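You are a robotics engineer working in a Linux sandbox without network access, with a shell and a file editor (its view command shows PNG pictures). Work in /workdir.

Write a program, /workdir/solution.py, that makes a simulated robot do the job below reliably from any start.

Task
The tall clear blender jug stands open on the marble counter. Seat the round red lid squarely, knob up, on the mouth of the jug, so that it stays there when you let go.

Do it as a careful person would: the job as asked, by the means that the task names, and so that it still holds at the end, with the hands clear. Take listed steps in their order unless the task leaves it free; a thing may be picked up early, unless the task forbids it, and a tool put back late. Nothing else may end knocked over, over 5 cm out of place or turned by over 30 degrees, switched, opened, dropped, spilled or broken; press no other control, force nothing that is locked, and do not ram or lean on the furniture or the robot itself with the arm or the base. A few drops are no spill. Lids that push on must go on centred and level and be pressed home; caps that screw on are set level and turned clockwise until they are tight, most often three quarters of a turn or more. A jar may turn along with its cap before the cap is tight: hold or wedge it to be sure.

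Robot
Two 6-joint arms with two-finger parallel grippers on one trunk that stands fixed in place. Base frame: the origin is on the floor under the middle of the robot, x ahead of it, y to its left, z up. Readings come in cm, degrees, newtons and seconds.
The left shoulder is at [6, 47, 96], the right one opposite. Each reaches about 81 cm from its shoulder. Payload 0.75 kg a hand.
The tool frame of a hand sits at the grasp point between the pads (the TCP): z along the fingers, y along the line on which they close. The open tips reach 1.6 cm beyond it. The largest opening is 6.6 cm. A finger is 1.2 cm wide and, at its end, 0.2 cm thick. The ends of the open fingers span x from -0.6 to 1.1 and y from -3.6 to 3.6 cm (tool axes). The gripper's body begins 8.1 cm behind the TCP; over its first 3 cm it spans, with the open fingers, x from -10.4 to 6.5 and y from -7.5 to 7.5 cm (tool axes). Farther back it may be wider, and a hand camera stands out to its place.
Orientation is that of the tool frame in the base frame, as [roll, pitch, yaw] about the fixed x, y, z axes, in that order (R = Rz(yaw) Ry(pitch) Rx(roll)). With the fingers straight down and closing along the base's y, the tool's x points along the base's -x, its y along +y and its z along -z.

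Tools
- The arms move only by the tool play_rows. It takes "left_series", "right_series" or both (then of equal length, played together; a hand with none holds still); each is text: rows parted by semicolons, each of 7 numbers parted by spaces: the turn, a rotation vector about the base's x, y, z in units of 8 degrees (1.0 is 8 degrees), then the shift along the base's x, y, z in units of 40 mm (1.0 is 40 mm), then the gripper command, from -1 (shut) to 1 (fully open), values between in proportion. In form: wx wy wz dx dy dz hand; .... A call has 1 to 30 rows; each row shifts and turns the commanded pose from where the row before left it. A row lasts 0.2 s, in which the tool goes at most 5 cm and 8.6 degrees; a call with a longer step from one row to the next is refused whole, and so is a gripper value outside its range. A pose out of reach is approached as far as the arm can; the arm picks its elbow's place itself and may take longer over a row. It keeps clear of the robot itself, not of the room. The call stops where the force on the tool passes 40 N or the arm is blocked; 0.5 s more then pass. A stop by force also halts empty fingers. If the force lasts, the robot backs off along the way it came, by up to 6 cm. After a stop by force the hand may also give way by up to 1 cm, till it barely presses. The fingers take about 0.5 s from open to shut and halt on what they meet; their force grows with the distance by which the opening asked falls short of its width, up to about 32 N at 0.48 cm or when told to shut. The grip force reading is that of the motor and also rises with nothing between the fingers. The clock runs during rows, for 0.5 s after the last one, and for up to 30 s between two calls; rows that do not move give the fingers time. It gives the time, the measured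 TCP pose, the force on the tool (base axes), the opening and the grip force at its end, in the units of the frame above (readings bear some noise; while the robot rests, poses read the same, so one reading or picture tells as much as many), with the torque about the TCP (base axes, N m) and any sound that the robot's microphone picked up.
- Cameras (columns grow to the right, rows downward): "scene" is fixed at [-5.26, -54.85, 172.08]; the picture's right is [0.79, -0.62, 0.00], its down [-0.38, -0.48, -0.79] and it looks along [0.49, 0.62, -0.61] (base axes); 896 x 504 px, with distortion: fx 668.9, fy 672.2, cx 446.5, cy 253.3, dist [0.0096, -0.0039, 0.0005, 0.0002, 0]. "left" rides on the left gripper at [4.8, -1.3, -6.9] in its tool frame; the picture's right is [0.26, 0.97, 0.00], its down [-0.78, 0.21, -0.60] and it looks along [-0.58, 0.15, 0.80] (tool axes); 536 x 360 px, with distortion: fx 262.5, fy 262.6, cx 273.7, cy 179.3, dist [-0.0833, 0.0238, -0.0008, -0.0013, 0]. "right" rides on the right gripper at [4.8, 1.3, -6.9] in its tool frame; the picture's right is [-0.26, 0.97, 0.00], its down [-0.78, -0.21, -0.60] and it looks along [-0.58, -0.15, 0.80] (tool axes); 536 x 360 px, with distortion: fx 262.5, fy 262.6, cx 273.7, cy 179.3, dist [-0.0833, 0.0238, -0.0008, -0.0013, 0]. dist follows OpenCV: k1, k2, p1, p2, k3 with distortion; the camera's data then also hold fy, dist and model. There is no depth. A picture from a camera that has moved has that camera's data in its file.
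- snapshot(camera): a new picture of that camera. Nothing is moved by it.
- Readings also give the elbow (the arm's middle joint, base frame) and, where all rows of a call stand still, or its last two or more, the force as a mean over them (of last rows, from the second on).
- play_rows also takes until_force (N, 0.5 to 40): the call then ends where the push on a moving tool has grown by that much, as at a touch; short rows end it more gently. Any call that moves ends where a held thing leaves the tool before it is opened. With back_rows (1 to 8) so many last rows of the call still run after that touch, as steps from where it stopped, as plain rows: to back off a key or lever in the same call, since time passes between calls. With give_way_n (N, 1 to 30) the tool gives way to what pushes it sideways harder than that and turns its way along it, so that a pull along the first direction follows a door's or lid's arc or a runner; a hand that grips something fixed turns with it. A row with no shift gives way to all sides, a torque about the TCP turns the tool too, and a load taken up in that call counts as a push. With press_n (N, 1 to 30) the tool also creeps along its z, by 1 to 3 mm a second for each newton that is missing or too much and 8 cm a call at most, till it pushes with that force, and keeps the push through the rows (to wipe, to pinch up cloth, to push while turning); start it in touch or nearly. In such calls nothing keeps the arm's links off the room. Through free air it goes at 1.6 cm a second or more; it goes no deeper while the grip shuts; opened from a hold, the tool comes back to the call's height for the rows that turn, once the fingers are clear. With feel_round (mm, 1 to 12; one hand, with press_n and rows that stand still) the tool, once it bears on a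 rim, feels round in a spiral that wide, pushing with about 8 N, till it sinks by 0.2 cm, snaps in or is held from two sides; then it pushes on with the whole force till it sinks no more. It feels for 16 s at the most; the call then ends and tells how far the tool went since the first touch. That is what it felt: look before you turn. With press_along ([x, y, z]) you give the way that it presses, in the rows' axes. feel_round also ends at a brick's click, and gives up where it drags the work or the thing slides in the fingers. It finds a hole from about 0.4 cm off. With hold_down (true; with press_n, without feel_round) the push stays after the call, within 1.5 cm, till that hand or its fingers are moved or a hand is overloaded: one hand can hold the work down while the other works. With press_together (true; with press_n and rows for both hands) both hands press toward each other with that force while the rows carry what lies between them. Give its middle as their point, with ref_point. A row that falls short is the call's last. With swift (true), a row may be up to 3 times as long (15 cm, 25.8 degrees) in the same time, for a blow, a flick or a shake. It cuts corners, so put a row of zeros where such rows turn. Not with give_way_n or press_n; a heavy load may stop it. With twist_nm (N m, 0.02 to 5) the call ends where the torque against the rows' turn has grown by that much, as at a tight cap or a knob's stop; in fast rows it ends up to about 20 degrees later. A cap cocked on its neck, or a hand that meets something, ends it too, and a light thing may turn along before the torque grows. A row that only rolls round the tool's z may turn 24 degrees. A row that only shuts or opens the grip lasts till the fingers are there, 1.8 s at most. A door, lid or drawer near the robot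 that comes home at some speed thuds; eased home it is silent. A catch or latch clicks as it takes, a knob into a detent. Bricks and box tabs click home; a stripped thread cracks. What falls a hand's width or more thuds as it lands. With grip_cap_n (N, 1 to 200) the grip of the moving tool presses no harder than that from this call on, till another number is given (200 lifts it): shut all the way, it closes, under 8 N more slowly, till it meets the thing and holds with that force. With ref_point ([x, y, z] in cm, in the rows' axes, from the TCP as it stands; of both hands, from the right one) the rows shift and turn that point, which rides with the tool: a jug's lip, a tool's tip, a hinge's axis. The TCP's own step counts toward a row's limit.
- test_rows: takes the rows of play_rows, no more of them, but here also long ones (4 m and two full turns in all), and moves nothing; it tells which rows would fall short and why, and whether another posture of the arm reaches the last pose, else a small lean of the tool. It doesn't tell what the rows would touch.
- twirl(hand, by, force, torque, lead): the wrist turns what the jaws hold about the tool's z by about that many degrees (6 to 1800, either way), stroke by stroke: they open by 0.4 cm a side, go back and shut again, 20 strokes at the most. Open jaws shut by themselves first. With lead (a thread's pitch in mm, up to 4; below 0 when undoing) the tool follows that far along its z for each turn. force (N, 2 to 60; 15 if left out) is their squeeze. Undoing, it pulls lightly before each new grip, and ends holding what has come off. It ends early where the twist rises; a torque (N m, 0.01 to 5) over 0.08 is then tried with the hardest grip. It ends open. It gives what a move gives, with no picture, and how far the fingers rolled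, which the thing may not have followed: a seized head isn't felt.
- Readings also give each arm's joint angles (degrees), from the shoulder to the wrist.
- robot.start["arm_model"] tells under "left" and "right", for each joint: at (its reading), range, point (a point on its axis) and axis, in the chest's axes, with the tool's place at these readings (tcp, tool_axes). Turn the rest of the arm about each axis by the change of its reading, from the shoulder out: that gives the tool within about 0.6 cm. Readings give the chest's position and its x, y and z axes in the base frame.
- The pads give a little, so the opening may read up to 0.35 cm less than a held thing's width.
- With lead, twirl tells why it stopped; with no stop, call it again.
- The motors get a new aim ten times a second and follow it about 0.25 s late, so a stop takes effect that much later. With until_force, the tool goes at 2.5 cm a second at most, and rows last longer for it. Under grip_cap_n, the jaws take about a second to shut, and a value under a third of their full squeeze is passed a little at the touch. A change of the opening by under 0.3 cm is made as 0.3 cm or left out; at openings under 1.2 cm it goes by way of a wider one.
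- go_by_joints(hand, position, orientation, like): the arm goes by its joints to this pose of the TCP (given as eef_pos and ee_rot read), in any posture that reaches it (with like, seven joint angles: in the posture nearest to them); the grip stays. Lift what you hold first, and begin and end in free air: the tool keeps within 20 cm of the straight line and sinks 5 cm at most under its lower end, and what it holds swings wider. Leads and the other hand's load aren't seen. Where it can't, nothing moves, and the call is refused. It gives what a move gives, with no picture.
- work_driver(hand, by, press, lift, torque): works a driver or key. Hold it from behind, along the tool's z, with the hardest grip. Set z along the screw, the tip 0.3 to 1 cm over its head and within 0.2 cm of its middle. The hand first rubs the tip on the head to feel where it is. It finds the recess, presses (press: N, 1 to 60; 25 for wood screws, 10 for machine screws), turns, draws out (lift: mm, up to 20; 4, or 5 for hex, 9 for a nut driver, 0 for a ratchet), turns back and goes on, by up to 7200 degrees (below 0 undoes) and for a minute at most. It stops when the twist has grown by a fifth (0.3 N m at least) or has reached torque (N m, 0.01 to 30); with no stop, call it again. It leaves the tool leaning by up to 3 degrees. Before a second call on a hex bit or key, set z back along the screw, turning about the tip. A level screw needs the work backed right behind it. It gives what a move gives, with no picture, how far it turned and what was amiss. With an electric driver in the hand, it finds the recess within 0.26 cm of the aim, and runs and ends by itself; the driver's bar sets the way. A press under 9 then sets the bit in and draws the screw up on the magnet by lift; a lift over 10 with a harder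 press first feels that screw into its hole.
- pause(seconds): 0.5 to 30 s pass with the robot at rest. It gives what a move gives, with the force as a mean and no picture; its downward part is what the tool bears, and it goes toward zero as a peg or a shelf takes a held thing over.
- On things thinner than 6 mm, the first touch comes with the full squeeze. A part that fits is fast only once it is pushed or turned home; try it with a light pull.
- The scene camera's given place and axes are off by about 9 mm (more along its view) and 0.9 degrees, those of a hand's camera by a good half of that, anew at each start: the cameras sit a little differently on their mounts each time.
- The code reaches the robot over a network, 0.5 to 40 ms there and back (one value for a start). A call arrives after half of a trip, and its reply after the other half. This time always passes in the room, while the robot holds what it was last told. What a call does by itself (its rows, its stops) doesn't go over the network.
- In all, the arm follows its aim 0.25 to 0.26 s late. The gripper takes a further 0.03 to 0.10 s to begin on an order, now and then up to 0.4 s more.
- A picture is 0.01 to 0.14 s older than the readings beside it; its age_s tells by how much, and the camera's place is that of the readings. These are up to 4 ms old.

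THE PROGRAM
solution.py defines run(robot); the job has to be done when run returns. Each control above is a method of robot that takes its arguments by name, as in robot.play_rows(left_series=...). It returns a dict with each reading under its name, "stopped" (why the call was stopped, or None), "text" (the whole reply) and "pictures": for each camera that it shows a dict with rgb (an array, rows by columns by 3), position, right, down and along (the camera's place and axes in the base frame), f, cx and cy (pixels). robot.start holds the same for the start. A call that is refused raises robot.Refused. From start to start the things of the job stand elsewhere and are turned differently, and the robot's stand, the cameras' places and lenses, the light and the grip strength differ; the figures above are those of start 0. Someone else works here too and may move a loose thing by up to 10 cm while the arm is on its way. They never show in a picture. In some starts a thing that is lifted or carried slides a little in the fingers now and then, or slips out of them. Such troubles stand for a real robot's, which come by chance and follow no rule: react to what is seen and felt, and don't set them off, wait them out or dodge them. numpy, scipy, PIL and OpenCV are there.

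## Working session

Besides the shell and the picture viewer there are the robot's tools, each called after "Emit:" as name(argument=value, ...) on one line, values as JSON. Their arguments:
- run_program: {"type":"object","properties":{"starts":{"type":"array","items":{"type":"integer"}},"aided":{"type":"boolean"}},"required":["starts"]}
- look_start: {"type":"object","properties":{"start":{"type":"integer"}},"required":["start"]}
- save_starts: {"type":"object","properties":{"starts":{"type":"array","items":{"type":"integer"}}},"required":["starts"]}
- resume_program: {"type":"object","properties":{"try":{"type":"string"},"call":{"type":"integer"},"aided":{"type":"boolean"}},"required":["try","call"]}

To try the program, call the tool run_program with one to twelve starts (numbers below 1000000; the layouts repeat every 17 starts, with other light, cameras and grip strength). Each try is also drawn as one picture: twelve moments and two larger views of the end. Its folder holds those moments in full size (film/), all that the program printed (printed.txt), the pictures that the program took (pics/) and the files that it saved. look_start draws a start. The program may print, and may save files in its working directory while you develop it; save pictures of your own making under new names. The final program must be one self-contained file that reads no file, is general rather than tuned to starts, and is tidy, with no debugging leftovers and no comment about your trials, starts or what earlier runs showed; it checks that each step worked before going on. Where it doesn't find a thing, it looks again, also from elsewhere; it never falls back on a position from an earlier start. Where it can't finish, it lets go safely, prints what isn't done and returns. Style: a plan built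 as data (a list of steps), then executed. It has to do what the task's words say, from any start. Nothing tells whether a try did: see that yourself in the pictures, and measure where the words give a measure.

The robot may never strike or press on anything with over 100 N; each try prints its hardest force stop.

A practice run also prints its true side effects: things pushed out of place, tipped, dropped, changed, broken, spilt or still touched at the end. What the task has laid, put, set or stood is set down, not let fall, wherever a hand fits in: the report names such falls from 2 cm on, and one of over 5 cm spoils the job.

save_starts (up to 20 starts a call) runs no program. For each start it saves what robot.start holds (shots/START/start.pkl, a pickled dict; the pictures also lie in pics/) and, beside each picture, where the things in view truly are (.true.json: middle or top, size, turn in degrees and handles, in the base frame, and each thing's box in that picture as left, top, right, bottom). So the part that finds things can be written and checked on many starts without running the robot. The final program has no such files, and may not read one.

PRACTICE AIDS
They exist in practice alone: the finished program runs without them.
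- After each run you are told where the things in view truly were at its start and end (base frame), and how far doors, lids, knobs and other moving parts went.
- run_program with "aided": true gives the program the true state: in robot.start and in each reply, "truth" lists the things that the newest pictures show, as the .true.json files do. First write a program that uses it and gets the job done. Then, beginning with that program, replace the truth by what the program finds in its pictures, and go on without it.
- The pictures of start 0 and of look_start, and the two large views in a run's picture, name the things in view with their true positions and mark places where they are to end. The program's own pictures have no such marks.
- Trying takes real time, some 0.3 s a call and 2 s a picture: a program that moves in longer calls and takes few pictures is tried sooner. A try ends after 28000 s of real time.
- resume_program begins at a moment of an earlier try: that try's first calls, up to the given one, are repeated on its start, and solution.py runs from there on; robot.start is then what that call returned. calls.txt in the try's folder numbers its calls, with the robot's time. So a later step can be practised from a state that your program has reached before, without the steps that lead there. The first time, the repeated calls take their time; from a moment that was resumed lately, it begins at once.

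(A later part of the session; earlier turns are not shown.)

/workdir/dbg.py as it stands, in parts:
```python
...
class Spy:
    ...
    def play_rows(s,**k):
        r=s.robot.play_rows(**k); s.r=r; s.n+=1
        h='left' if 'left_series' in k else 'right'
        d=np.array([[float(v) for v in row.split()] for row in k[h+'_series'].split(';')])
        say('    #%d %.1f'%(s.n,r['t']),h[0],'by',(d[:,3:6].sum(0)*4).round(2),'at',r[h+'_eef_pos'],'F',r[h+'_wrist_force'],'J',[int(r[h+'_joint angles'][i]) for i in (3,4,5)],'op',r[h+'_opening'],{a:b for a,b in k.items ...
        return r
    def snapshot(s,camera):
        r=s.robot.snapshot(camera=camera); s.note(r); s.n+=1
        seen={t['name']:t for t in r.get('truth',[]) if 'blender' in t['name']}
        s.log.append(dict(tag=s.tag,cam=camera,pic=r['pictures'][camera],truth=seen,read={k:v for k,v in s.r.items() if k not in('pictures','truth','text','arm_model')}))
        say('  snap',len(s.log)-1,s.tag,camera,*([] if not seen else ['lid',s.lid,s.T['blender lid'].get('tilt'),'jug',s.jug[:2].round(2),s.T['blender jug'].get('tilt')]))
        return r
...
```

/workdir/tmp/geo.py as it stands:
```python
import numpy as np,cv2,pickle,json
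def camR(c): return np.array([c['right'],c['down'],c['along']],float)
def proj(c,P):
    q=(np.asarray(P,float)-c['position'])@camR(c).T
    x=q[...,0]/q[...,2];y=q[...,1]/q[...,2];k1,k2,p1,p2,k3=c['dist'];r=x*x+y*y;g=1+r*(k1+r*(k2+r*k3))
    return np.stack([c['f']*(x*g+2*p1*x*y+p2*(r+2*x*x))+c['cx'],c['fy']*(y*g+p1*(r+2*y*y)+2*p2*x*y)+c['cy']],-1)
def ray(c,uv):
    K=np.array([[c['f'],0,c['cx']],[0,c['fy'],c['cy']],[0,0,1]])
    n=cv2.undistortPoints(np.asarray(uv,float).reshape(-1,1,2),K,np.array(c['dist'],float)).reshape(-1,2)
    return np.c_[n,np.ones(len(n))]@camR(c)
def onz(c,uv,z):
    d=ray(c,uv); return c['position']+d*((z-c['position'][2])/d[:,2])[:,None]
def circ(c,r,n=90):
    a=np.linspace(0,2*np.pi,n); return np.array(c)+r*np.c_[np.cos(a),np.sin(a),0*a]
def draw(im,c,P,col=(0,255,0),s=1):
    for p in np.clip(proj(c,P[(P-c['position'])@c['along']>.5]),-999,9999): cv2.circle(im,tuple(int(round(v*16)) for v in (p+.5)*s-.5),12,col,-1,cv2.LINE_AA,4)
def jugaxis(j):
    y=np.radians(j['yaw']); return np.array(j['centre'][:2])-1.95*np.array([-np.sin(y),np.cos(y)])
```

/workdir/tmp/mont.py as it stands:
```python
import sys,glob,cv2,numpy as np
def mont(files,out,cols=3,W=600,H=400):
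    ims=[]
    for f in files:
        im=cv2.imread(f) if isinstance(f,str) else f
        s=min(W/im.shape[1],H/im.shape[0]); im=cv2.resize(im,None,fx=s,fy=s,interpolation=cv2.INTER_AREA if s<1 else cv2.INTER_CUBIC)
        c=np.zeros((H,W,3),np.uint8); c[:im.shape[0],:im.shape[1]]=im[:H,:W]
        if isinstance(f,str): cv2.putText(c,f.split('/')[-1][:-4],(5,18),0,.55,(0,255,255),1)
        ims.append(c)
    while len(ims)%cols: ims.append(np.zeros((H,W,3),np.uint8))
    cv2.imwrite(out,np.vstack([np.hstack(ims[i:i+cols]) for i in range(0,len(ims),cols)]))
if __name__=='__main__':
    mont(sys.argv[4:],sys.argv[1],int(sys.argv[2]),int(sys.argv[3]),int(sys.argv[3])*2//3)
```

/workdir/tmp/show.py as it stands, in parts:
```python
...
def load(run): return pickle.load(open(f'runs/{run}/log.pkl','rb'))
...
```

```bash
cd /workdir && for f in src/f_arm.py e2.py dbg.py; do echo "#### $f"; cat $f; done; ls runs; cat tmp/show.py
```

```text
#### src/f_arm.py

# ------------------------------------------------------------------- the arms

class Setback(Exception):
    """A step did not work; the job is planned anew from how things now stand."""


def hand_axes(heading, tilt):
    """Tool axes for fingers that point along a heading, raised by `tilt` from straight down."""
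    heading, tilt = np.radians([heading, tilt])
    z = np.array([np.sin(tilt) * np.cos(heading), np.sin(tilt) * np.sin(heading), -np.cos(tilt)])
    y = np.array([-np.sin(heading), np.cos(heading), 0.0])
    return np.column_stack([np.cross(y, z), y, z])


class Arm:
    """One arm with its hand camera. `aim` is the commanded pose, which the soft joints trail."""

    def __init__(self, robot, readings, name):
        self.robot, self.readings, self.name = robot, readings, name
        self.side = 1 if name == "left" else -1
        self.shoulder = np.array(readings["chest position"]) + robot.start["arm_model"][name]["point"][1]
        self.aim, self.aim_axes = self.tcp, self.axes
        self.grip = 1.0
        self.camera_offset = np.zeros(3)

    @property
    def tcp(self):
        return np.array(self.readings[self.name + "_eef_pos"], float)

    @property
    def axes(self):
        return Rotation.from_euler("xyz", self.readings[self.name + "_ee_rot"], degrees=True).as_matrix()

    @property
    def opening(self):
        return self.readings[self.name + "_opening"]

    @property
    def forward(self):
        return unit(flat(self.aim_axes[:, 2]))

    def heading_to(self, point):
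        return np.degrees(np.arctan2(*(point - self.shoulder)[1::-1]))

    def stretch(self, position, axes):
        """The distance from the shoulder to the wrist with the hand at this pose."""
        return np.linalg.norm(position - WRIST_TO_TCP * axes[:, 2] - self.shoulder)

    def play(self, rows, **options):
        """Play rows of (turn in degrees, shift in cm); tells why they stopped early, if they did."""
        lines = [" ".join(f"{v:.5f}" for v in (*(turn / 8), *(shift / 4), self.grip)) for turn, shift in rows]
        for first in range(0, len(lines), 30):
            series = {self.name + "_series": ";".join(lines[first:first + 30])}
            self.readings.update(self.robot.play_rows(**series, **options))
            if self.readings["stopped"]:
                return self.readings["stopped"]
        return None

    def stay(self, count, **options):
        return self.play([(np.zeros(3), np.zeros(3))] * count, **options)

    def move(self, position, axes=None, pace=3.0):
        """Go straight to a pose, by at most `pace` cm a row."""
        axes = self.aim_axes if axes is None else axes
        shift = np.asarray(position, float) - self.aim
        turn = Rotation.from_matrix(axes @ self.aim_axes.T).as_rotvec(degrees=True)
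        count = int(max(np.linalg.norm(shift) / pace, np.linalg.norm(turn) / (2 * pace))) + 1
        stopped = self.play([(turn / count, shift / count)] * count)
        self.aim, self.aim_axes = self.aim + shift, axes
        if stopped:
            self.aim, self.aim_axes = self.tcp, self.axes
            raise Setback(f"the {self.name} arm {stopped}")

    def shift(self, by, axes=None, pace=1.5):
        self.move(self.aim + by, axes, pace)

    def nudge(self, by, axes=None, tolerance=0.15, pace=1.5):
        """Shift the hand by this much as measured, making up for what the joints lag."""
        goal = self.tcp + by
        self.shift(by if np.linalg.norm(by) > 1 else 0.7 * np.asarray(by), axes, pace)
        for _ in range(5):
            miss = goal - self.tcp
            if np.linalg.norm(miss) < tolerance:
                break
            self.shift(0.6 * miss)

    def press_down(self, force, rows):
        """Sink until the hand bears on something; tells how far it sank."""
        height = self.tcp[2]
        self.stay(rows, press_n=force, press_along=[0, 0, -1])
        self.aim = self.aim + (self.tcp[2] - height) * UP
        return height - self.tcp[2]

    def set_grip(self, grip):
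        self.grip = grip
        self.stay(3)

    def shot(self, picture=None):
        picture = picture or self.robot.snapshot(camera=self.name)["pictures"][self.name]
        return View(picture), self.tcp, self.axes, self.opening

    def look(self):
        view, tcp, axes, opening = self.shot()
        view.origin = view.origin + axes @ self.camera_offset
        mask_fingers(view, tcp, axes, opening)
        return view

#### e2.py

def reach_for_knob(arm, lid, back, clearance):
    axis = axis_of(lid)
    level = turn_between(axis, UP)
    axes = level @ arm.axes
    pad = axes @ PAD
    lowest = min((axes @ finger_corners(arm.opening, side)[0])[2] for side in (1, -1))
    plate = level @ (lid[:3] + LID_THICKNESS * axis - arm.tcp)
    return plate - flat(pad) - back * unit(flat(axes[:, 2])) + (clearance - lowest) * UP

def unrolled(arm, lid):
    forward = arm.forward
    roll = np.arcsin((axis_of(lid) @ arm.axes[:, 1]))
    return Rotation.from_rotvec(-roll * forward).as_matrix() @ arm.aim_axes

STAGES = ((13, 7.5, 2.5), (5, 3.2, 0.6), (0, 1.1, 0.3), (0, 0.15, 0.22))
def take(arm, lid, heading, tilt):
    arm.set_grip(1)
    axes = hand_axes(heading, tilt)
    arm.move(lid[:3] + 12 * UP - 16 * unit(flat(axes[:, 2])), axes)
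    stage = 0
    for i in range(20):
        seen = see_lid(arm.look(), lid)
        if seen is None: raise Setback('no lid')
        moved = np.linalg.norm(seen[:2] - lid[:2]); lid = seen
        if stage >= 2 and moved > 1.5:
            arm.nudge(3 * UP, tolerance=.5); stage = 1; continue
        miss = reach_for_knob(arm, lid, *STAGES[stage][:2])
        say('stage', stage, 'lid', lid[:3].round(2), np.degrees(lid[3:]).round(1), 'miss f/l/u', np.round([miss @ arm.forward, miss @ np.cross(UP, arm.forward), miss[2]], 2), 'roll %.1f' % np.degrees(axis_of(lid) @ arm.axes[:, 1]))
        if np.linalg.norm(miss * [1, 1, 0.6]) < STAGES[stage][2]:
            stage += 1
            if stage == len(STAGES): break
            miss = reach_for_knob(arm, lid, *STAGES[stage][:2])
        arm.nudge(miss, unrolled(arm, lid) if stage < 3 else None, tolerance=STAGES[stage][2] * .6)
    else: raise Setback('no convergence')
    arm.set_grip(-1)
    lid = held(arm, lid, 'shut')
    if arm.opening < 4.3: raise Setback('bad grip')
    grip = in_hand(arm, lid)
    arm.nudge(3.5 * UP, tolerance=1, pace=1)
    held(arm, from_hand(arm, grip), 'lifted')
    return grip

def in_hand(arm, lid): return (lid[:3] - arm.tcp) @ arm.axes, axis_of(lid) @ arm.axes
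def from_hand(arm, grip): return round_pose(arm.tcp + arm.axes @ grip[0], arm.axes @ grip[1])
def held(arm, lid, tag):
    lid = see_lid(arm.look(), lid)
    if lid is None: raise Setback('lid gone')
    miss = reach_for_knob(arm, lid, 0, 0); g = in_hand(arm, lid)
    say(tag, 'op', arm.opening, 'miss', np.round([miss @ arm.forward, miss @ np.cross(UP, arm.forward), miss[2]], 2), 'in hand', g[0].round(2), np.degrees(np.arctan2(g[1][:2], -g[1][2])).round(1))
    return lid

def job(robot):
    readings = dict(robot.start)
    L, R = Arm(robot, readings, 'left'), Arm(robot, readings, 'right')
    for arm in (R, L):
        shots = [arm.shot(robot.start['pictures'][arm.name])]
        arm.move([16, 42 * arm.side, 116])
        arm.move([15, 22 * arm.side, 106], hand_axes(-10 * arm.side, 5)); robot.tag = 'cal'
        shots.append(arm.shot()); arm.camera_offset = camera_offset(shots)
        say(arm.name, 'offset', arm.camera_offset.round(2), camera_offset(shots[1:]).round(2))
    L.move([12, 32, 116], hand_axes(-30, 30))
    robot.tag = 'survey'
    R.move([14, -10, 122], hand_axes(35, 38)); R.look()
    R.move([14, 0, 120], hand_axes(25, 38)); R.look()
    L.move([16, 22, 122], hand_axes(-35, 38)); L.look()
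    L.move([12, 32, 116], hand_axes(-30, 30))
    R.move([14, -16, 112], hand_axes(15, 30)); lid = see_lid(R.look())
    scene = see_lid(View(robot.snapshot(camera='scene')['pictures']['scene']), least_overlap=.3)
    say('lid', lid, scene, robot.lid)
    lid = lid if lid is not None else scene
    robot.tag = 'takeR'
    grip = take(R, lid, np.interp(robot.jug[1] - lid[1], [14, 19, 25], [32, 12, -3]), 40)
    robot.tag = 'carryR'
    R.shift(-12 * R.forward, pace=2); held(R, from_hand(R, grip), 'carry')
    R.move([20, -7, 97], hand_axes(40, 40), pace=2); held(R, from_hand(R, grip), 'carry')
    R.move([9, -2, 93], hand_axes(60, 40), pace=2); held(R, from_hand(R, grip), 'carry')
    R.nudge((DECK_Z + 3.5 - from_hand(R, grip)[2]) * UP, tolerance=1, pace=1)
    for i in range(4):
        d = R.press_down(3, 10); say('sank', d)
        if d < .15: break
    lid = held(R, from_hand(R, grip), 'deck')
    R.set_grip(1); R.nudge(3.5 * UP, tolerance=1); R.shift(-5 * R.forward); lid = see_lid(R.look(), lid)
    say('on deck', lid)
    R.move([10, -14, 112], hand_axes(55, 40))
    robot.tag = 'jug'
    for i in range(3):
        j = robot.jug; A = hand_axes(R.heading_to(j), 44); R.move(j - A @ [-7, -1.8, 18.3], A); R.look()
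        if np.linalg.norm(j - robot.jug) < .3: break
    robot.tag = 'takeL'
    lid[3:] = 0
    grip = take(L, lid, -62, 46)
    robot.tag = 'carryL'
    j = robot.jug; A = hand_axes(L.heading_to(j), 0) @ hand_axes(-62, 0).T @ L.aim_axes; u = unit(flat(A[:, 2]))
    L.move([12, 10, 112], pace=2); held(L, from_hand(L, grip), 'carry')
    L.move(j - 16 * u + 10 * UP, A, pace=2); held(L, from_hand(L, grip), 'carry')
    robot.tag = 'pre'; R.look()
    robot.tag = 'gap'
    L.move(robot.jug + 9 * UP, pace=2); R.look()
    for gap in (4, 4, 2, 1, .6):
        L.nudge(robot.jug + (gap + 2) * UP - robot.lid); R.look()
    robot.snapshot(camera='scene')
    robot.tag = 'touch'
    for i in range(2): say('sank', L.press_down(1.5, 5)); R.look()
    held(L, from_hand(L, grip), 'touch')
    robot.tag = 'end'
    L.set_grip(1); R.look(); L.nudge(4 * UP, tolerance=1); R.look(); L.look(); L.shift(-14 * u); R.look(); L.look(); robot.snapshot(camera='scene')
    print('offset', (robot.lid - robot.jug).round(2))

def run(robot):
    try: job(robot)
    except Setback as e: print('setback', e)
#### dbg.py

# ---- development only: record calls, pictures and truth
import pickle
_out=open('trace.txt','w')
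def say(*a): print(*a,file=_out,flush=True)
class Spy:
    def __init__(s,robot):
        s.robot=robot; s.start=robot.start; s.Refused=robot.Refused; s.r=dict(robot.start); s.log=[]; s.T={}; s.tag=''; s.note(robot.start); s.n=0
    def note(s,r):
        for t in r.get('truth',[]): s.T[t['name']]=t
    @property
    def lid(s): return np.array(s.T['blender lid']['centre'])
    @property
    def jug(s):
        j=s.T['blender jug']; y=np.radians(j['yaw']); return np.array([*(np.array(j['centre'][:2])-1.95*np.array([-np.sin(y),np.cos(y)])),110.5])
    def play_rows(s,**k):
        r=s.robot.play_rows(**k); s.r=r; s.n+=1
        h='left' if 'left_series' in k else 'right'
        d=np.array([[float(v) for v in row.split()] for row in k[h+'_series'].split(';')])
        say('    #%d %.1f'%(s.n,r['t']),h[0],'by',(d[:,3:6].sum(0)*4).round(2),'at',r[h+'_eef_pos'],'F',r[h+'_wrist_force'],'J',[int(r[h+'_joint angles'][i]) for i in (3,4,5)],'op',r[h+'_opening'],{a:b for a,b in k.items() if 'series' not in a} or '',r['stopped'] or '')
        return r
    def snapshot(s,camera):
        r=s.robot.snapshot(camera=camera); s.note(r); s.n+=1
        seen={t['name']:t for t in r.get('truth',[]) if 'blender' in t['name']}
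        s.log.append(dict(tag=s.tag,cam=camera,pic=r['pictures'][camera],truth=seen,read={k:v for k,v in s.r.items() if k not in('pictures','truth','text','arm_model')}))
        say('  snap',len(s.log)-1,s.tag,camera,*([] if not seen else ['lid',s.lid,s.T['blender lid'].get('tilt'),'jug',s.jug[:2].round(2),s.T['blender jug'].get('tilt')]))
        return r
    def __getattr__(s,n): return getattr(s.robot,n)
_run=run
def run(robot):
    spy=Spy(robot)
    try: _run(spy)
    finally: pickle.dump(spy.log,open('log.pkl','wb'))
002_start0
003_start2
004_start0
005_start2
006_start3
006_start9
009_start3
009_start9
import sys,pickle,cv2,numpy as np
sys.path.insert(0,'tmp')
from mont import mont
from geo import *
def load(run): return pickle.load(open(f'runs/{run}/log.pkl','rb'))
def im(e,over=True):
    c=e['pic']; i=c['rgb'][:,:,::-1].copy()
    if over:
        t=e['truth']
        if 'blender lid' in t:
            l=np.array(t['blender lid']['centre']); draw(i,c,circ(l+[0,0,.2],6.9)); draw(i,c,circ(l+[0,0,2],2.3,40))
        if 'blender jug' in t: draw(i,c,circ([*jugaxis(t['blender jug']),110.5],6.6,50),(255,255,0))
    cv2.putText(i,e['tag'],(5,15),0,.5,(0,255,255),1)
    return i
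if __name__=='__main__':
    ims=[]
    for a in sys.argv[3:]:
        run,idx=a.split(':'); L=load(run)
        ims+=[im(L[int(k)]) for k in idx.split(',')]
    mont(ims,'tmp/m.png',int(sys.argv[1]),int(sys.argv[2]),int(sys.argv[2])*360//536)
```

```bash
cd /workdir && grep -v '^    #' runs/009_start3/trace.txt | cut -c1-200; echo; tail -22 runs/009_start3/trace.txt | cut -c1-220
```

```text
  snap 0 cal right lid [ 49.5 -14.4  92. ] 0 jug [50.95  3.  ] 0
right offset [ 0.3  -0.09  0.34] [ 0.33 -0.1   0.32]
  snap 1 cal left lid [ 49.5 -14.4  92. ] 0 jug [50.95  3.  ] 0
left offset [ 0.2   0.46 -0.23] [ 0.19  0.48 -0.23]
  snap 2 survey right lid [ 49.5 -14.4  92. ] 0 jug [50.95  3.  ] 0
  snap 3 survey right lid [ 49.5 -14.4  92. ] 0 jug [50.95  3.  ] 0
  snap 4 survey left lid [ 49.5 -14.4  92. ] 0 jug [50.95  3.  ] 0
  snap 5 survey right lid [ 49.5 -14.4  92. ] 0 jug [50.95  3.  ] 0
  snap 6 survey scene lid [ 49.5 -14.4  92. ] 0 jug [50.95  3.  ] 0
lid [ 4.94067262e+01 -1.75540976e+01  8.74866062e+01  5.31891627e-02
 -1.26877445e-02] [ 5.18462512e+01 -1.44372837e+01  9.00154129e+01 -8.65772995e-03
 -4.44655171e-04] [ 49.5 -14.4  92. ]
  snap 7 takeR right lid [ 49.5 -14.4  92. ] 0 jug [50.95  3.  ] 0
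stage 0 lid [ 50.21 -16.14  88.97] [ 2.7 -2.3] miss f/l/u [4.17 1.5  1.43] roll -2.8
  snap 8 takeR right lid [ 49.5 -14.4  92. ] 0 jug [50.95  3.  ] 0
stage 0 lid [ 49.85 -15.67  89.13] [ 3.  -2.5] miss f/l/u [-0.06  0.36  0.79] roll -1.0
  snap 9 takeR right lid [ 49.5 -14.4  92. ] 0 jug [50.95  3.  ] 0
stage 1 lid [ 49.84 -15.29  89.46] [ 2.9 -2.4] miss f/l/u [-0.06  0.44 -0.04] roll 0.1
  snap 10 takeR right lid [ 49.5 -14.4  92. ] 0 jug [50.95  3.  ] 0
stage 2 lid [ 49.87 -15.05  89.57] [ 1.9 -2.8] miss f/l/u [-0.03  0.28  0.03] roll -0.1
  snap 11 takeR right lid [ 49.5 -14.4  92. ] 0 jug [50.95  3.  ] 0
stage 3 lid [ 49.87 -15.13  89.62] [ 1.  -2.7] miss f/l/u [-0.22 -0.1   0.12] roll 0.4
  snap 12 takeR right lid [ 49.4 -14.4  92. ] 0 jug [50.95  3.  ] 0
stage 3 lid [ 49.77 -15.21  89.66] [ 0.6 -2.8] miss f/l/u [-0.2  -0.09  0.14] roll 0.3
  snap 13 takeR right lid [ 49.3 -14.6  92. ] 0 jug [50.95  3.  ] 0
stage 3 lid [ 49.63 -15.32  89.65] [ 0.5 -2.6] miss f/l/u [0.04 0.03 0.12] roll 0.4
  snap 14 takeR right lid [ 49.3 -14.7  92. ] 0 jug [50.95  3.  ] 0
shut op 4.64 miss [ 0.08 -0.07 -0.04] in hand [ 2.24 -0.08  3.55] [-39.9   0.4]
  snap 15 takeR right lid [ 49.2 -14.8  94.9] 2 jug [50.95  3.  ] 0
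lifted op 4.64 miss [ 0.1  -0.09  0.02] in hand [ 2.19 -0.1   3.51] [-39.9   0.4]
  snap 16 carryR right lid [ 38.1 -17.   96.4] 0 jug [50.95  3.  ] 0
carry op 4.64 miss [ 0.07 -0.06 -0.05] in hand [ 2.24 -0.07  3.57] [-39.4   0.5]
  snap 17 carryR right lid [20.  -6.5 94.7] 4 jug [50.95  3.  ] 0
carry op 4.64 miss [ 0.22 -0.06  0.01] in hand [ 2.13 -0.08  3.59] [-40.3   0.5]
  snap 18 carryR right lid [ 8.7 -1.6 90.6] 4 jug [50.95  3.  ] 0
carry op 4.64 miss [ 0.23 -0.07 -0.  ] in hand [ 2.12 -0.09  3.61] [-40.1   0.5]
sank 1.4899999999999949
sank 1.9500000000000028
sank 0.39000000000000057
sank 0.01999999999999602
  snap 19 carryR right lid [ 8.2 -1.  85.5] 2 jug [50.95  3.  ] 0
deck op 4.64 miss [ 0.19 -0.14 -0.04] in hand [ 2.17 -0.14  3.6 ] [-40.1   0.2]
  snap 20 carryR right lid [ 8.1 -1.  85.3] 0 jug [50.95  3.  ] 0
on deck [ 9.27176575e+00 -1.64006887e+00  8.31798860e+01  5.25361076e-02
 -4.30907950e-03]
  snap 21 jug right lid [ 8.1 -1.  85.3] 0 jug [50.95  3.  ] 0
  snap 22 takeL left lid [ 8.1 -1.  85.3] 0 jug [50.95  3.  ] 0
stage 0 lid [ 5.94 -0.38 81.5 ] [ 5.9 -1.1] miss f/l/u [ 0.77 -2.46 -1.61] roll 4.6
  snap 23 takeL left lid [ 8.1 -1.  85.3] 0 jug [50.95  3.  ] 0
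stage 0 lid [ 6.360e+00 -8.000e-02  8.138e+01] [ 7.  -1.9] miss f/l/u [0.09 0.78 0.8 ] roll 1.7
  snap 24 takeL left lid [ 8.1 -1.  85.3] 0 jug [50.95  3.  ] 0
stage 1 lid [ 6.72 -0.33 82.21] [ 6.5 -1. ] miss f/l/u [ 0.15  0.29 -0.06] roll -0.0
  snap 25 takeL left lid [ 8.1 -1.  85.3] 0 jug [50.95  3.  ] 0
stage 2 lid [ 6.86 -0.46 82.51] [6.  0.2] miss f/l/u [ 0.06 -0.12  0.03] roll -0.2
  snap 26 takeL left lid [ 8.1 -1.  85.3] 0 jug [50.95  3.  ] 0
stage 3 lid [ 7.   -0.29 82.45] [ 5.8 -0. ] miss f/l/u [-0.2   0.26 -0.02] roll -1.0
  snap 27 takeL left lid [ 8.1 -1.  85.3] 0 jug [50.95  3.  ] 0
stage 3 lid [ 6.98 -0.27 82.46] [5.8 0.2] miss f/l/u [ 0.05 -0.18  0.13] roll -0.2
  snap 28 takeL left lid [ 8.2 -0.9 85.3] 0 jug [50.95  3.  ] 0
shut op 4.62 miss [ 0.08  0.04 -0.06] in hand [2.59 0.03 3.26] [-48.2  -0. ]
  snap 29 takeL left lid [ 8.2 -0.3 88. ] 2 jug [50.95  3.  ] 0
lifted op 4.62 miss [ 0.05  0.02 -0.07] in hand [2.58 0.02 3.29] [-47.3  -0.1]
  snap 30 carryL left lid [ 13.6   9.7 107.5] 4 jug [50.95  3.  ] 0
carry op 4.56 miss [ 0.1   0.02 -1.03] in hand [3.28 0.   3.96] [-47.7   0.2]
  snap 31 carryL left lid [ 41.4  15.1 116.1] 6 jug [50.95  3.  ] 0
carry op 4.56 miss [ 0.06  0.06 -1.01] in hand [3.28 0.05 3.93] [-47.4   0.1]
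  snap 32 pre right lid [ 41.5  15.1 116.1] 6 jug [50.95  3.  ] 0
  snap 33 gap right lid [ 51.1   3.7 112.7] 2 jug [50.95  3.  ] 0
  snap 34 gap right lid [ 51.3   3.3 113.2] 2 jug [50.95  3.  ] 0
  snap 35 gap right lid [ 51.    3.5 113.7] 2 jug [50.95  3.  ] 0
  snap 36 gap right lid [ 50.7   3.3 114.3] 3 jug [50.95  3.  ] 0
  snap 37 gap right lid [ 51.2   2.7 113.5] 2 jug [50.95  3.03] 0
  snap 38 gap right lid [ 51.    2.8 113. ] 2 jug [50.95  3.03] 0
  snap 39 gap scene lid [ 51.    2.8 113. ] 2 jug [50.95  3.03] 0
sank 0.29999999999999716
  snap 40 touch right lid [ 50.9   3.  112.7] 1 jug [50.95  3.03] 0
sank 0.0
  snap 41 touch right lid [ 50.9   3.  112.7] 1 jug [50.95  3.03] 0
  snap 42 touch left lid [ 50.9   3.  112.7] 1 jug [50.95  3.03] 0
touch op 4.56 miss [ 0.06  0.05 -0.94] in hand [2.94 0.11 4.17] [-41.5  -1.3]
  snap 43 end right lid [ 51.    3.  112.7] 0 jug [50.95  3.03] 0
  snap 44 end right lid [ 51.    3.  112.7] 0 jug [50.95  3.03] 0
  snap 45 end left lid [ 51.    3.  112.7] 0 jug [50.95  3.03] 0
  snap 46 end right lid [ 51.    3.  112.7] 0 jug [50.95  3.03] 0
  snap 47 end left lid [ 51.    3.  112.7] 0 jug [50.95  3.03] 0
  snap 48 end scene lid [ 51.    3.  112.7] 0 jug [50.95  3.03] 0

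    #134 116.6 l by [-0.14  0.2   0.16] at [50.32, 3.09, 116.88] F [24.9, -23.8, 18.0] J [31, 5, 70] op 4.56  
    #135 117.3 l by [-0.03  0.08  0.11] at [50.29, 3.11, 116.87] F [3.9, -4.8, -3.7] J [31, 5, 70] op 4.56  
    #136 118.0 l by [-0.01  0.07  0.12] at [50.25, 3.11, 116.98] F [15.3, -14.7, 5.8] J [31, 5, 70] op 4.56  
  snap 38 gap right lid [ 51.    2.8 113. ] 2 jug [50.95  3.03] 0
  snap 39 gap scene lid [ 51.    2.8 113. ] 2 jug [50.95  3.03] 0
    #139 119.6 l by [0. 0. 0.] at [50.17, 3.3, 116.68] F [23.9, -23.6, 17.7] J [36, 5, 67] op 4.56 {'press_n': 1.5, 'press_along': [0, 0, -1]} 
sank 0.29999999999999716
  snap 40 touch right lid [ 50.9   3.  112.7] 1 jug [50.95  3.03] 0
    #141 121.1 l by [0. 0. 0.] at [50.17, 3.32, 116.68] F [23.5, -22.6, 17.2] J [37, 5, 67] op 4.56 {'press_n': 1.5, 'press_along': [0, 0, -1]} 
sank 0.0
  snap 41 touch right lid [ 50.9   3.  112.7] 1 jug [50.95  3.03] 0
  snap 42 touch left lid [ 50.9   3.  112.7] 1 jug [50.95  3.03] 0
touch op 4.56 miss [ 0.06  0.05 -0.94] in hand [2.94 0.11 4.17] [-41.5  -1.3]
    #144 122.5 l by [0. 0. 0.] at [50.14, 3.33, 116.46] F [21.9, -20.8, 15.8] J [37, 5, 67] op 6.56  
  snap 43 end right lid [ 51.    3.  112.7] 0 jug [50.95  3.03] 0
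    #146 123.7 l by [0. 0. 4.] at [49.55, 3.79, 121.07] F [-12.1, 10.8, -9.7] J [17, 5, 78] op 6.56  
  snap 44 end right lid [ 51.    3.  112.7] 0 jug [50.95  3.03] 0
  snap 45 end left lid [ 51.    3.  112.7] 0 jug [50.95  3.03] 0
    #149 126.2 l by [-8.94 10.77  0.  ] at [41.17, 14.25, 120.2] F [12.6, -11.2, 12.7] J [77, 8, 59] op 6.56  
  snap 46 end right lid [ 51.    3.  112.7] 0 jug [50.95  3.03] 0
  snap 47 end left lid [ 51.    3.  112.7] 0 jug [50.95  3.03] 0
  snap 48 end scene lid [ 51.    3.  112.7] 0 jug [50.95  3.03] 0
```

```bash
cd /workdir && grep -v '^    #' runs/009_start9/trace.txt | cut -c1-160 | tail -42; echo; sed -n '/snap 32/,/snap 38/p' runs/009_start3/trace.txt | cut -c1-150; cat runs/009_start3/printed.txt | tail -30
```

```text
  snap 21 takeL left lid [ 7.7 -1.3 85.3] 0 jug [47.46 16.54] 0
stage 0 lid [ 4.75 -2.98 83.96] [2.3 1.4] miss f/l/u [ 0.6  -3.87  0.26] roll 2.5
  snap 22 takeL left lid [ 7.7 -1.3 85.3] 0 jug [47.46 16.54] 0
stage 0 lid [ 4.82 -3.   83.9 ] [3.2 1.4] miss f/l/u [0.25 0.06 0.7 ] roll 1.6
  snap 23 takeL left lid [ 7.7 -1.3 85.3] 0 jug [47.46 16.54] 0
stage 1 lid [ 5.23 -2.51 83.67] [2.5 1.9] miss f/l/u [-0.26  0.63 -0.3 ] roll -0.2
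  snap 24 takeL left lid [ 7.7 -1.3 85.3] 0 jug [47.46 16.54] 0
stage 1 lid [ 5.25 -2.42 83.62] [2.6 1.6] miss f/l/u [-0.23  0.1   0.12] roll -0.2
  snap 25 takeL left lid [ 7.7 -1.3 85.3] 0 jug [47.46 16.54] 0
stage 2 lid [ 5.57 -2.41 83.58] [2.6 1.3] miss f/l/u [ 0.24  0.03 -0.05] roll -0.3
  snap 26 takeL left lid [ 7.7 -1.3 85.3] 0 jug [47.46 16.54] 0
stage 3 lid [ 5.56 -2.31 83.57] [2.5 1.6] miss f/l/u [-0.23  0.04  0.06] roll -0.0
  snap 27 takeL left lid [ 7.7 -1.3 85.3] 0 jug [47.46 16.54] 0
stage 3 lid [ 5.5  -2.21 83.55] [2.1 2.5] miss f/l/u [-0.03 -0.12  0.11] roll 0.6
  snap 28 takeL left lid [ 7.8 -1.1 85.3] 0 jug [47.46 16.54] 0
shut op 4.65 miss [ 0.02 -0.01 -0.03] in hand [ 2.49 -0.05  3.36] [-44.5   1.1]
  snap 29 takeL left lid [ 7.4 -1.  88.2] 1 jug [47.46 16.54] 0
lifted op 4.65 miss [ 0.01 -0.02 -0.03] in hand [ 2.47 -0.06  3.36] [-43.9   0.9]
  snap 30 carryL left lid [ 13.   10.2 107.5] 4 jug [47.46 16.54] 0
carry op 4.65 miss [ 0.01 -0.04 -0.02] in hand [ 2.46 -0.07  3.36] [-43.9   0.7]
  snap 31 carryL left lid [ 35.3  26.7 117.5] 4 jug [47.46 16.54] 0
carry op 4.65 miss [ 0.03 -0.   -0.05] in hand [ 2.47 -0.02  3.38] [-44.2   0.5]
  snap 32 pre right lid [ 35.3  26.7 117.5] 4 jug [47.46 16.54] 0
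  snap 33 gap right lid [ 48.   16.5 116.4] 5 jug [47.46 16.54] 0
  snap 34 gap right lid [ 47.3  16.6 116.5] 5 jug [47.46 16.54] 0
  snap 35 gap right lid [ 47.5  16.6 116.5] 5 jug [47.46 16.54] 0
  snap 36 gap right lid [ 47.4  16.5 114.6] 5 jug [47.46 16.54] 0
  snap 37 gap right lid [ 47.5  16.5 113.5] 5 jug [47.46 16.54] 0
  snap 38 gap right lid [ 47.5  16.6 113.3] 5 jug [47.46 16.54] 0
  snap 39 gap scene lid [ 47.5  16.6 113.3] 5 jug [47.46 16.54] 0
sank 0.20999999999999375
  snap 40 touch right lid [ 47.4  16.6 113.1] 5 jug [47.46 16.54] 0
sank 0.04000000000000625
  snap 41 touch right lid [ 47.3  16.7 113. ] 4 jug [47.46 16.54] 0
  snap 42 touch left lid [ 47.3  16.7 113. ] 4 jug [47.46 16.54] 0
touch op 4.65 miss [ 0.02  0.01 -0.02] in hand [ 2.45 -0.03  3.36] [-44.    0.9]
  snap 43 end right lid [ 47.2  16.6 112.5] 0 jug [47.46 16.54] 0
  snap 44 end right lid [ 47.2  16.6 112.5] 0 jug [47.46 16.54] 0
  snap 45 end left lid [ 47.2  16.6 112.5] 0 jug [47.46 16.54] 0
  snap 46 end right lid [ 47.2  16.6 112.5] 0 jug [47.46 16.54] 0
  snap 47 end left lid [ 47.2  16.6 112.5] 0 jug [47.46 16.54] 0
  snap 48 end scene lid [ 47.2  16.6 112.5] 0 jug [47.46 16.54] 0

  snap 32 pre right lid [ 41.5  15.1 116.1] 6 jug [50.95  3.  ] 0
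    #103 97.6 l by [ 10.22 -12.31  -1.  ] at [50.52, 3.79, 119.8] F [-10.7, 10.4, -3.1] J [16, 5, 79] op 4.56  
  snap 33 gap right lid [ 51.1   3.7 112.7] 2 jug [50.95  3.  ] 0
    #105 98.3 l by [-0.15 -0.7   3.8 ] at [50.77, 3.51, 117.89] F [-4.7, 5.3, -3.2] J [14, 5, 81] op 4.56  
    #106 99.1 l by [-0.24 -0.25  3.43] at [51.09, 3.21, 116.67] F [4.2, -3.0, -4.5] J [11, 5, 82] op 4.56  
    #107 99.8 l by [-0.43 -0.07  4.16] at [51.0, 3.28, 117.55] F [2.5, -1.7, -5.7] J [11, 5, 82] op 4.56  
    #108 100.5 l by [-0.38 -0.11  3.63] at [50.88, 3.34, 117.69] F [1.3, -0.9, -7.0] J [10, 5, 82] op 4.56  
    #109 101.2 l by [-0.31 -0.15  3.55] at [50.86, 3.26, 117.49] F [3.2, -1.2, -6.5] J [11, 5, 82] op 4.56  
    #110 101.9 l by [-0.29 -0.1   3.67] at [50.85, 3.27, 117.51] F [3.6, -3.1, -5.3] J [11, 5, 82] op 4.56  
  snap 34 gap right lid [ 51.3   3.3 113.2] 2 jug [50.95  3.  ] 0
    #112 102.7 l by [-0.35 -0.3   3.3 ] at [50.83, 3.29, 117.59] F [3.7, -3.7, -6.2] J [11, 5, 82] op 4.56  
    #113 103.4 l by [-0.2  -0.19  1.93] at [50.72, 3.32, 117.84] F [4.3, -2.8, -4.9] J [11, 5, 82] op 4.56  
    #114 104.1 l by [-0.13 -0.21  1.78] at [50.69, 3.33, 117.87] F [4.0, -2.9, -5.9] J [11, 5, 82] op 4.56  
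    #115 104.8 l by [-0.11 -0.22  1.76] at [50.66, 3.39, 117.83] F [3.8, -3.6, -5.9] J [12, 5, 82] op 4.56  
    #116 105.5 l by [-0.1  -0.25  1.79] at [50.6, 3.42, 117.9] F [3.8, -3.6, -4.7] J [12, 5, 82] op 4.56  
    #117 106.2 l by [-0.06 -0.27  1.75] at [50.55, 3.42, 117.98] F [2.7, -2.9, -5.9] J [12, 5, 82] op 4.56  
  snap 35 gap right lid [ 51.    3.5 113.7] 2 jug [50.95  3.  ] 0
    #119 107.0 l by [-0.04 -0.35  0.56] at [50.34, 3.38, 118.34] F [3.9, -3.3, -4.6] J [11, 5, 82] op 4.56  
    #120 107.7 l by [ 0.1  -0.28  0.26] at [50.32, 3.38, 118.37] F [3.8, -2.2, -5.8] J [11, 5, 82] op 4.56  
    #121 108.4 l by [ 0.11 -0.28  0.25] at [50.22, 3.31, 118.4] F [5.1, -3.3, -4.3] J [11, 5, 82] op 4.56  
    #122 109.1 l by [ 0.17 -0.23  0.23] at [50.21, 3.31, 118.42] F [4.9, -2.5, -5.1] J [11, 5, 82] op 4.56  
    #123 109.8 l by [ 0.17 -0.23  0.22] at [50.21, 3.29, 118.55] F [3.9, -2.0, -4.6] J [11, 5, 82] op 4.56  
    #124 110.5 l by [ 0.17 -0.22  0.14] at [50.2, 3.28, 118.58] F [2.7, -3.1, -4.4] J [11, 5, 82] op 4.56  
  snap 36 gap right lid [ 50.7   3.3 114.3] 3 jug [50.95  3.  ] 0
    #126 111.4 l by [ 0.18 -0.21 -0.56] at [50.3, 3.14, 118.84] F [17.3, -15.5, 10.1] J [20, 5, 77] op 4.56  
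    #127 112.1 l by [ 0.09 -0.1  -0.64] at [50.2, 3.24, 118.31] F [8.7, -7.0, 6.6] J [26, 5, 74] op 4.56  
    #128 112.8 l by [ 0.15 -0.16 -0.32] at [50.36, 3.08, 117.38] F [-8.2, 8.1, -11.0] J [27, 5, 73] op 4.56  
    #129 113.7 l by [ 0.05 -0.06  0.24] at [50.05, 3.33, 119.32] F [-19.2, 19.8, -16.7] J [24, 5, 74] op 4.56  
    #130 114.4 l by [ 0.24 -0.21 -0.92] at [50.8, 2.66, 116.8] F [23.2, -20.4, 15.2] J [27, 5, 72] op 4.56  
    #131 115.1 l by [-0.21  0.19  0.59] at [50.52, 2.89, 117.47] F [-10.9, 10.0, -13.9] J [26, 5, 73] op 4.56  
  snap 37 gap right lid [ 51.2   2.7 113.5] 2 jug [50.95  3.03] 0
    #133 115.9 l by [-0.17  0.23 -0.28] at [50.51, 2.89, 116.8] F [25.0, -23.0, 17.2] J [30, 5, 71] op 4.56  
    #134 116.6 l by [-0.14  0.2   0.16] at [50.32, 3.09, 116.88] F [24.9, -23.8, 18.0] J [31, 5, 70] op 4.56  
    #135 117.3 l by [-0.03  0.08  0.11] at [50.29, 3.11, 116.87] F [3.9, -4.8, -3.7] J [31, 5, 70] op 4.56  
    #136 118.0 l by [-0.01  0.07  0.12] at [50.25, 3.11, 116.98] F [15.3, -14.7, 5.8] J [31, 5, 70] op 4.56  
  snap 38 gap right lid [ 51.    2.8 113. ] 2 jug [50.95  3.03] 0
offset [ 0.05 -0.03  2.2 ]
```

```bash
cd /workdir && python3 tmp/show.py 3 536 009_start3:2,3,4,21,32,33,38,41,46 && echo ok
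```

```text
ok
```

View /workdir/tmp/m.png

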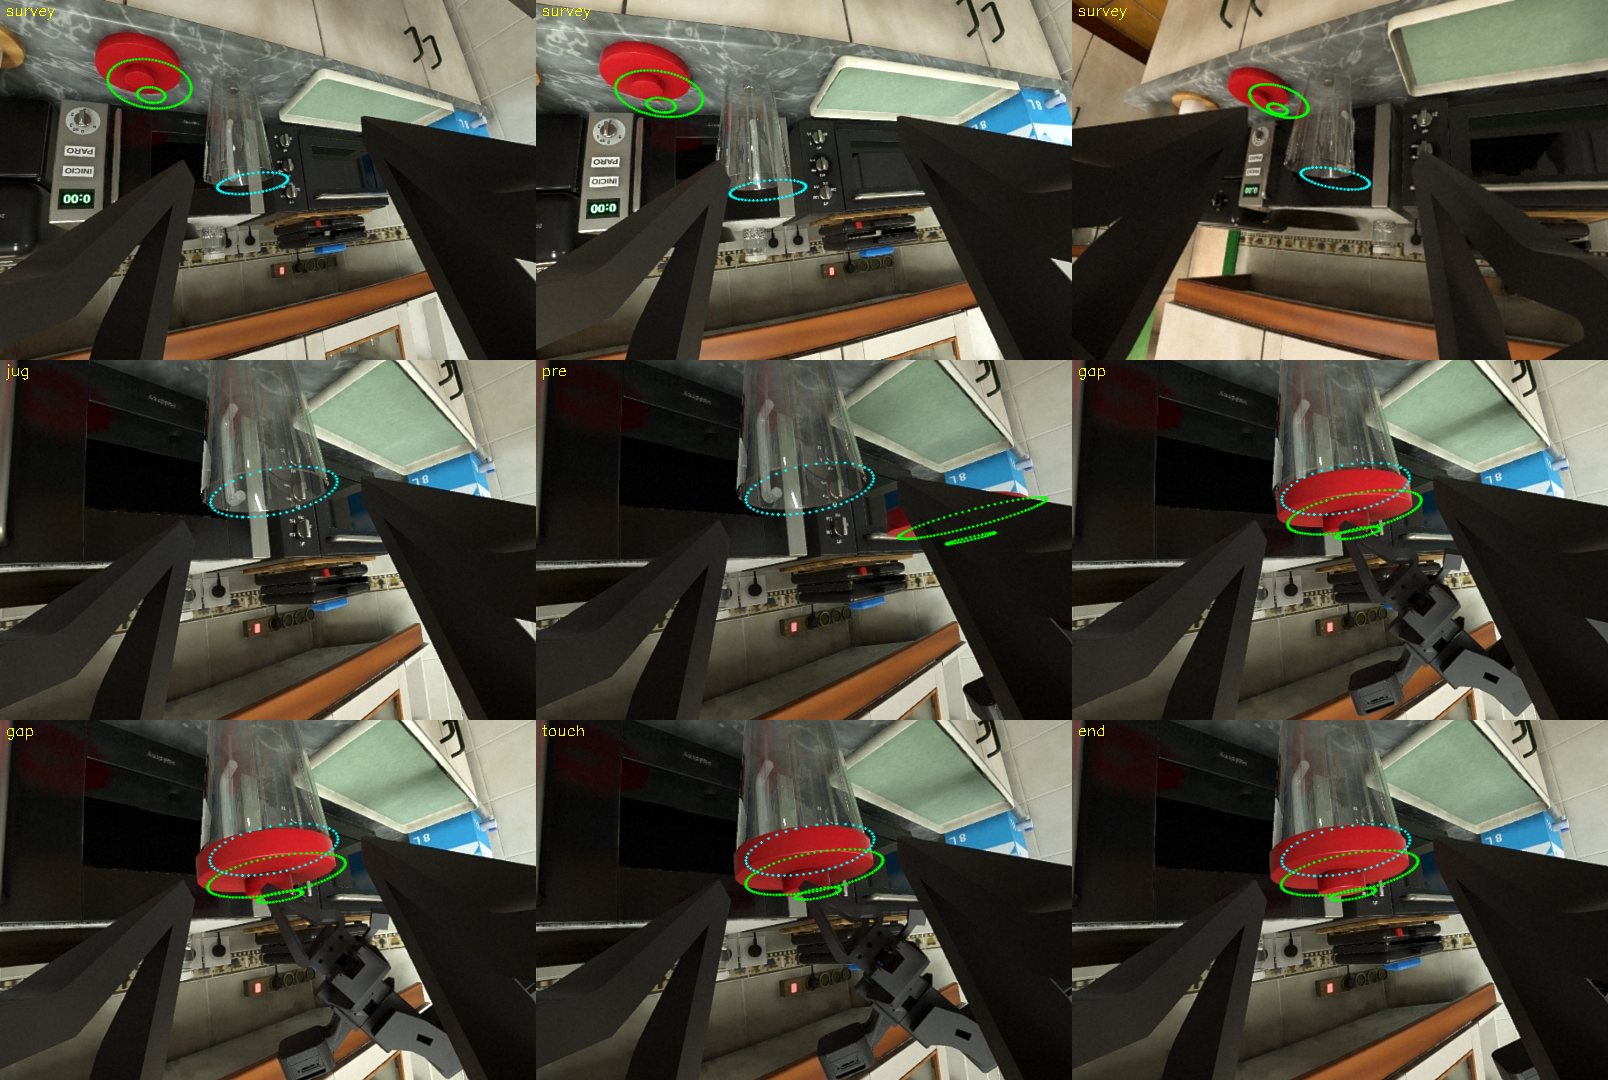

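```bash
cd /workdir && python3 - <<'E'
import json,glob,pickle
import numpy as np
for s in range(17):
    f=sorted(glob.glob(f'shots/{s}/pics/*scene*.true.json'))[0]
    T=json.load(open(f))
    T=T if isinstance(T,list) else T.get('things',T)
    print(s,[(t['name'][8:],t['centre'],t['size'],t.get('yaw')) for t in T if 'blender' in t['name']])
for r in ('009_start3','009_start9'):
    L=pickle.load(open(f'runs/{r}/log.pkl','rb'))
    print(L[-1]['truth'])
E
ls runs/009_start3; cat runs/009_start3/calls.txt | tail -3
```

```text
0 [('lid', [51.0, -15.4, 92.0], [13.8, 13.8, 4.0], 15.0), ('jug', [48.8, 10.1, 100.3], [13.2, 17.1, 20.5], -175.0)]
1 [('lid', [50.2, -14.4, 92.0], [13.8, 13.8, 4.0], 86.0), ('jug', [47.8, 4.6, 100.3], [13.2, 17.1, 20.5], 87.0)]
2 [('lid', [47.0, -8.0, 92.0], [13.8, 13.8, 4.0], -102.0), ('jug', [47.4, 11.6, 100.3], [13.2, 17.1, 20.5], -180.0)]
3 [('lid', [49.5, -14.4, 92.0], [13.8, 13.8, 4.0], -151.0), ('jug', [52.9, 3.0, 100.3], [13.2, 17.1, 20.5], -90.0)]
4 [('lid', [44.3, -14.0, 92.0], [13.8, 13.8, 4.0], -11.0), ('jug', [44.9, 2.9, 100.3], [13.2, 17.1, 20.5], 89.0)]
5 [('lid', [45.3, -10.9, 92.0], [13.8, 13.8, 4.0], -8.0), ('jug', [46.3, 8.5, 100.3], [13.2, 17.1, 20.5], 108.0)]
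6 [('lid', [38.8, -19.9, 92.0], [13.8, 13.8, 4.0], -101.0), ('jug', [42.0, 1.6, 100.3], [13.2, 17.1, 20.5], 169.0)]
7 [('lid', [48.6, -7.3, 92.0], [13.8, 13.8, 4.0], 86.0), ('jug', [47.9, 8.0, 100.3], [13.2, 17.1, 20.5], -90.0)]
8 [('lid', [50.8, -8.8, 92.0], [13.8, 13.8, 4.0], -173.0), ('jug', [50.2, 12.7, 100.3], [13.2, 17.1, 20.5], 17.0)]
9 [('lid', [45.5, -10.0, 92.0], [13.8, 13.8, 4.0], 130.0), ('jug', [46.4, 14.9, 100.3], [13.2, 17.1, 20.5], 147.0)]
10 [('lid', [36.3, -9.2, 92.0], [13.8, 13.8, 4.0], -163.0), ('jug', [34.7, 12.0, 100.3], [13.2, 17.1, 20.5], -65.0)]
11 [('lid', [48.9, -16.4, 92.0], [13.8, 13.8, 4.0], -93.0), ('jug', [43.1, 6.4, 100.3], [13.2, 17.1, 20.5], 97.0)]
12 [('lid', [42.3, -17.0, 92.0], [13.8, 13.8, 4.0], 179.0), ('jug', [41.6, 7.3, 100.3], [13.2, 17.1, 20.5], -179.0)]
13 [('lid', [43.4, -14.6, 92.0], [13.8, 13.8, 4.0], 175.0), ('jug', [44.0, 5.2, 100.3], [13.2, 17.1, 20.5], 166.0)]
14 [('lid', [43.1, -7.5, 92.0], [13.8, 13.8, 4.0], -95.0), ('jug', [47.8, 11.2, 100.3], [13.2, 17.1, 20.5], 167.0)]
15 [('lid', [47.7, -9.7, 92.0], [13.8, 13.8, 4.0], 80.0), ('jug', [45.6, 7.1, 100.3], [13.2, 17.1, 20.5], 96.0)]
16 [('lid', [44.2, -10.6, 92.0], [13.8, 13.8, 4.0], 178.0), ('jug', [45.5, 9.2, 100.3], [13.2, 17.1, 20.5], -16.0)]
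{'blender lid': {'name': 'blender lid', 'centre': [51.0, 3.0, 112.7], 'size': [13.8, 13.8, 4.0], 'yaw': -73.0, 'tilt': 0, 'foot_top_z': [110.7, 114.7]}, 'blender jug': {'name': 'blender jug', 'centre': [52.9, 3.0, 100.3], 'size': [13.2, 17.1, 20.5], 'yaw': -91.0, 'tilt': 0, 'foot_top_z': [90.0, 110.5]}}
{'blender lid': {'name': 'blender lid', 'centre': [47.2, 16.6, 112.5], 'size': [13.8, 13.8, 4.0], 'yaw': -141.0, 'tilt': 0, 'foot_top_z': [110.5, 114.5]}, 'blender jug': {'name': 'blender jug', 'centre': [46.4, 14.9, 100.3], 'size': [13.2, 17.1, 20.5], 'yaw': 147.0, 'tilt': 0, 'foot_top_z': [90.0, 110.5]}}
calls.txt
film
film.png
log.pkl
pics
printed.txt
solution.py
trace.txt
150 126.2 s snapshot
151 126.3 s snapshot
152 126.3 s snapshot
```

```bash
cd /workdir && sed -n '136,146p' runs/009_start3/calls.txt | cut -c1-200; cp solution.py tmp/dev009.py; cat > solution.py <<'E'
def run(robot):
    def tell(tag, r):
        t = {x['name']: x for x in robot.snapshot(camera='right')['truth']}
        l, j = t['blender lid'], t['blender jug']
        print(tag, r['left_eef_pos'], r['left_wrist_force'], r['stopped'], l['centre'], l['tilt'], l['foot_top_z'], j['centre'], j['yaw'], j['tilt'], [k for k in r if 'sound' in k or 'heard' in k])
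    for n in (1.5, 5, 10, 16, 25):
        r = robot.play_rows(left_series=';'.join(['0 0 0 0 0 0 -1'] * 10), press_n=n, press_along=[0, 0, -1])
        tell(n, r)
        print(r['text'][:200].replace('\n', ' | '))
    r = robot.play_rows(left_series=';'.join(['0 0 0 0 0 0 1'] * 4)); tell('open', r)
    r = robot.play_rows(left_series=';'.join(['0 0 0 0 0 .25 1'] * 3)); tell('up', r)
E
```

```text
136 118.0 s play_rows
137 118.0 s snapshot
138 118.0 s snapshot
139 119.6 s play_rows
140 119.6 s snapshot
141 121.1 s play_rows
142 121.1 s snapshot
143 121.2 s snapshot
144 122.5 s play_rows
145 122.5 s snapshot
146 123.7 s play_rows
```

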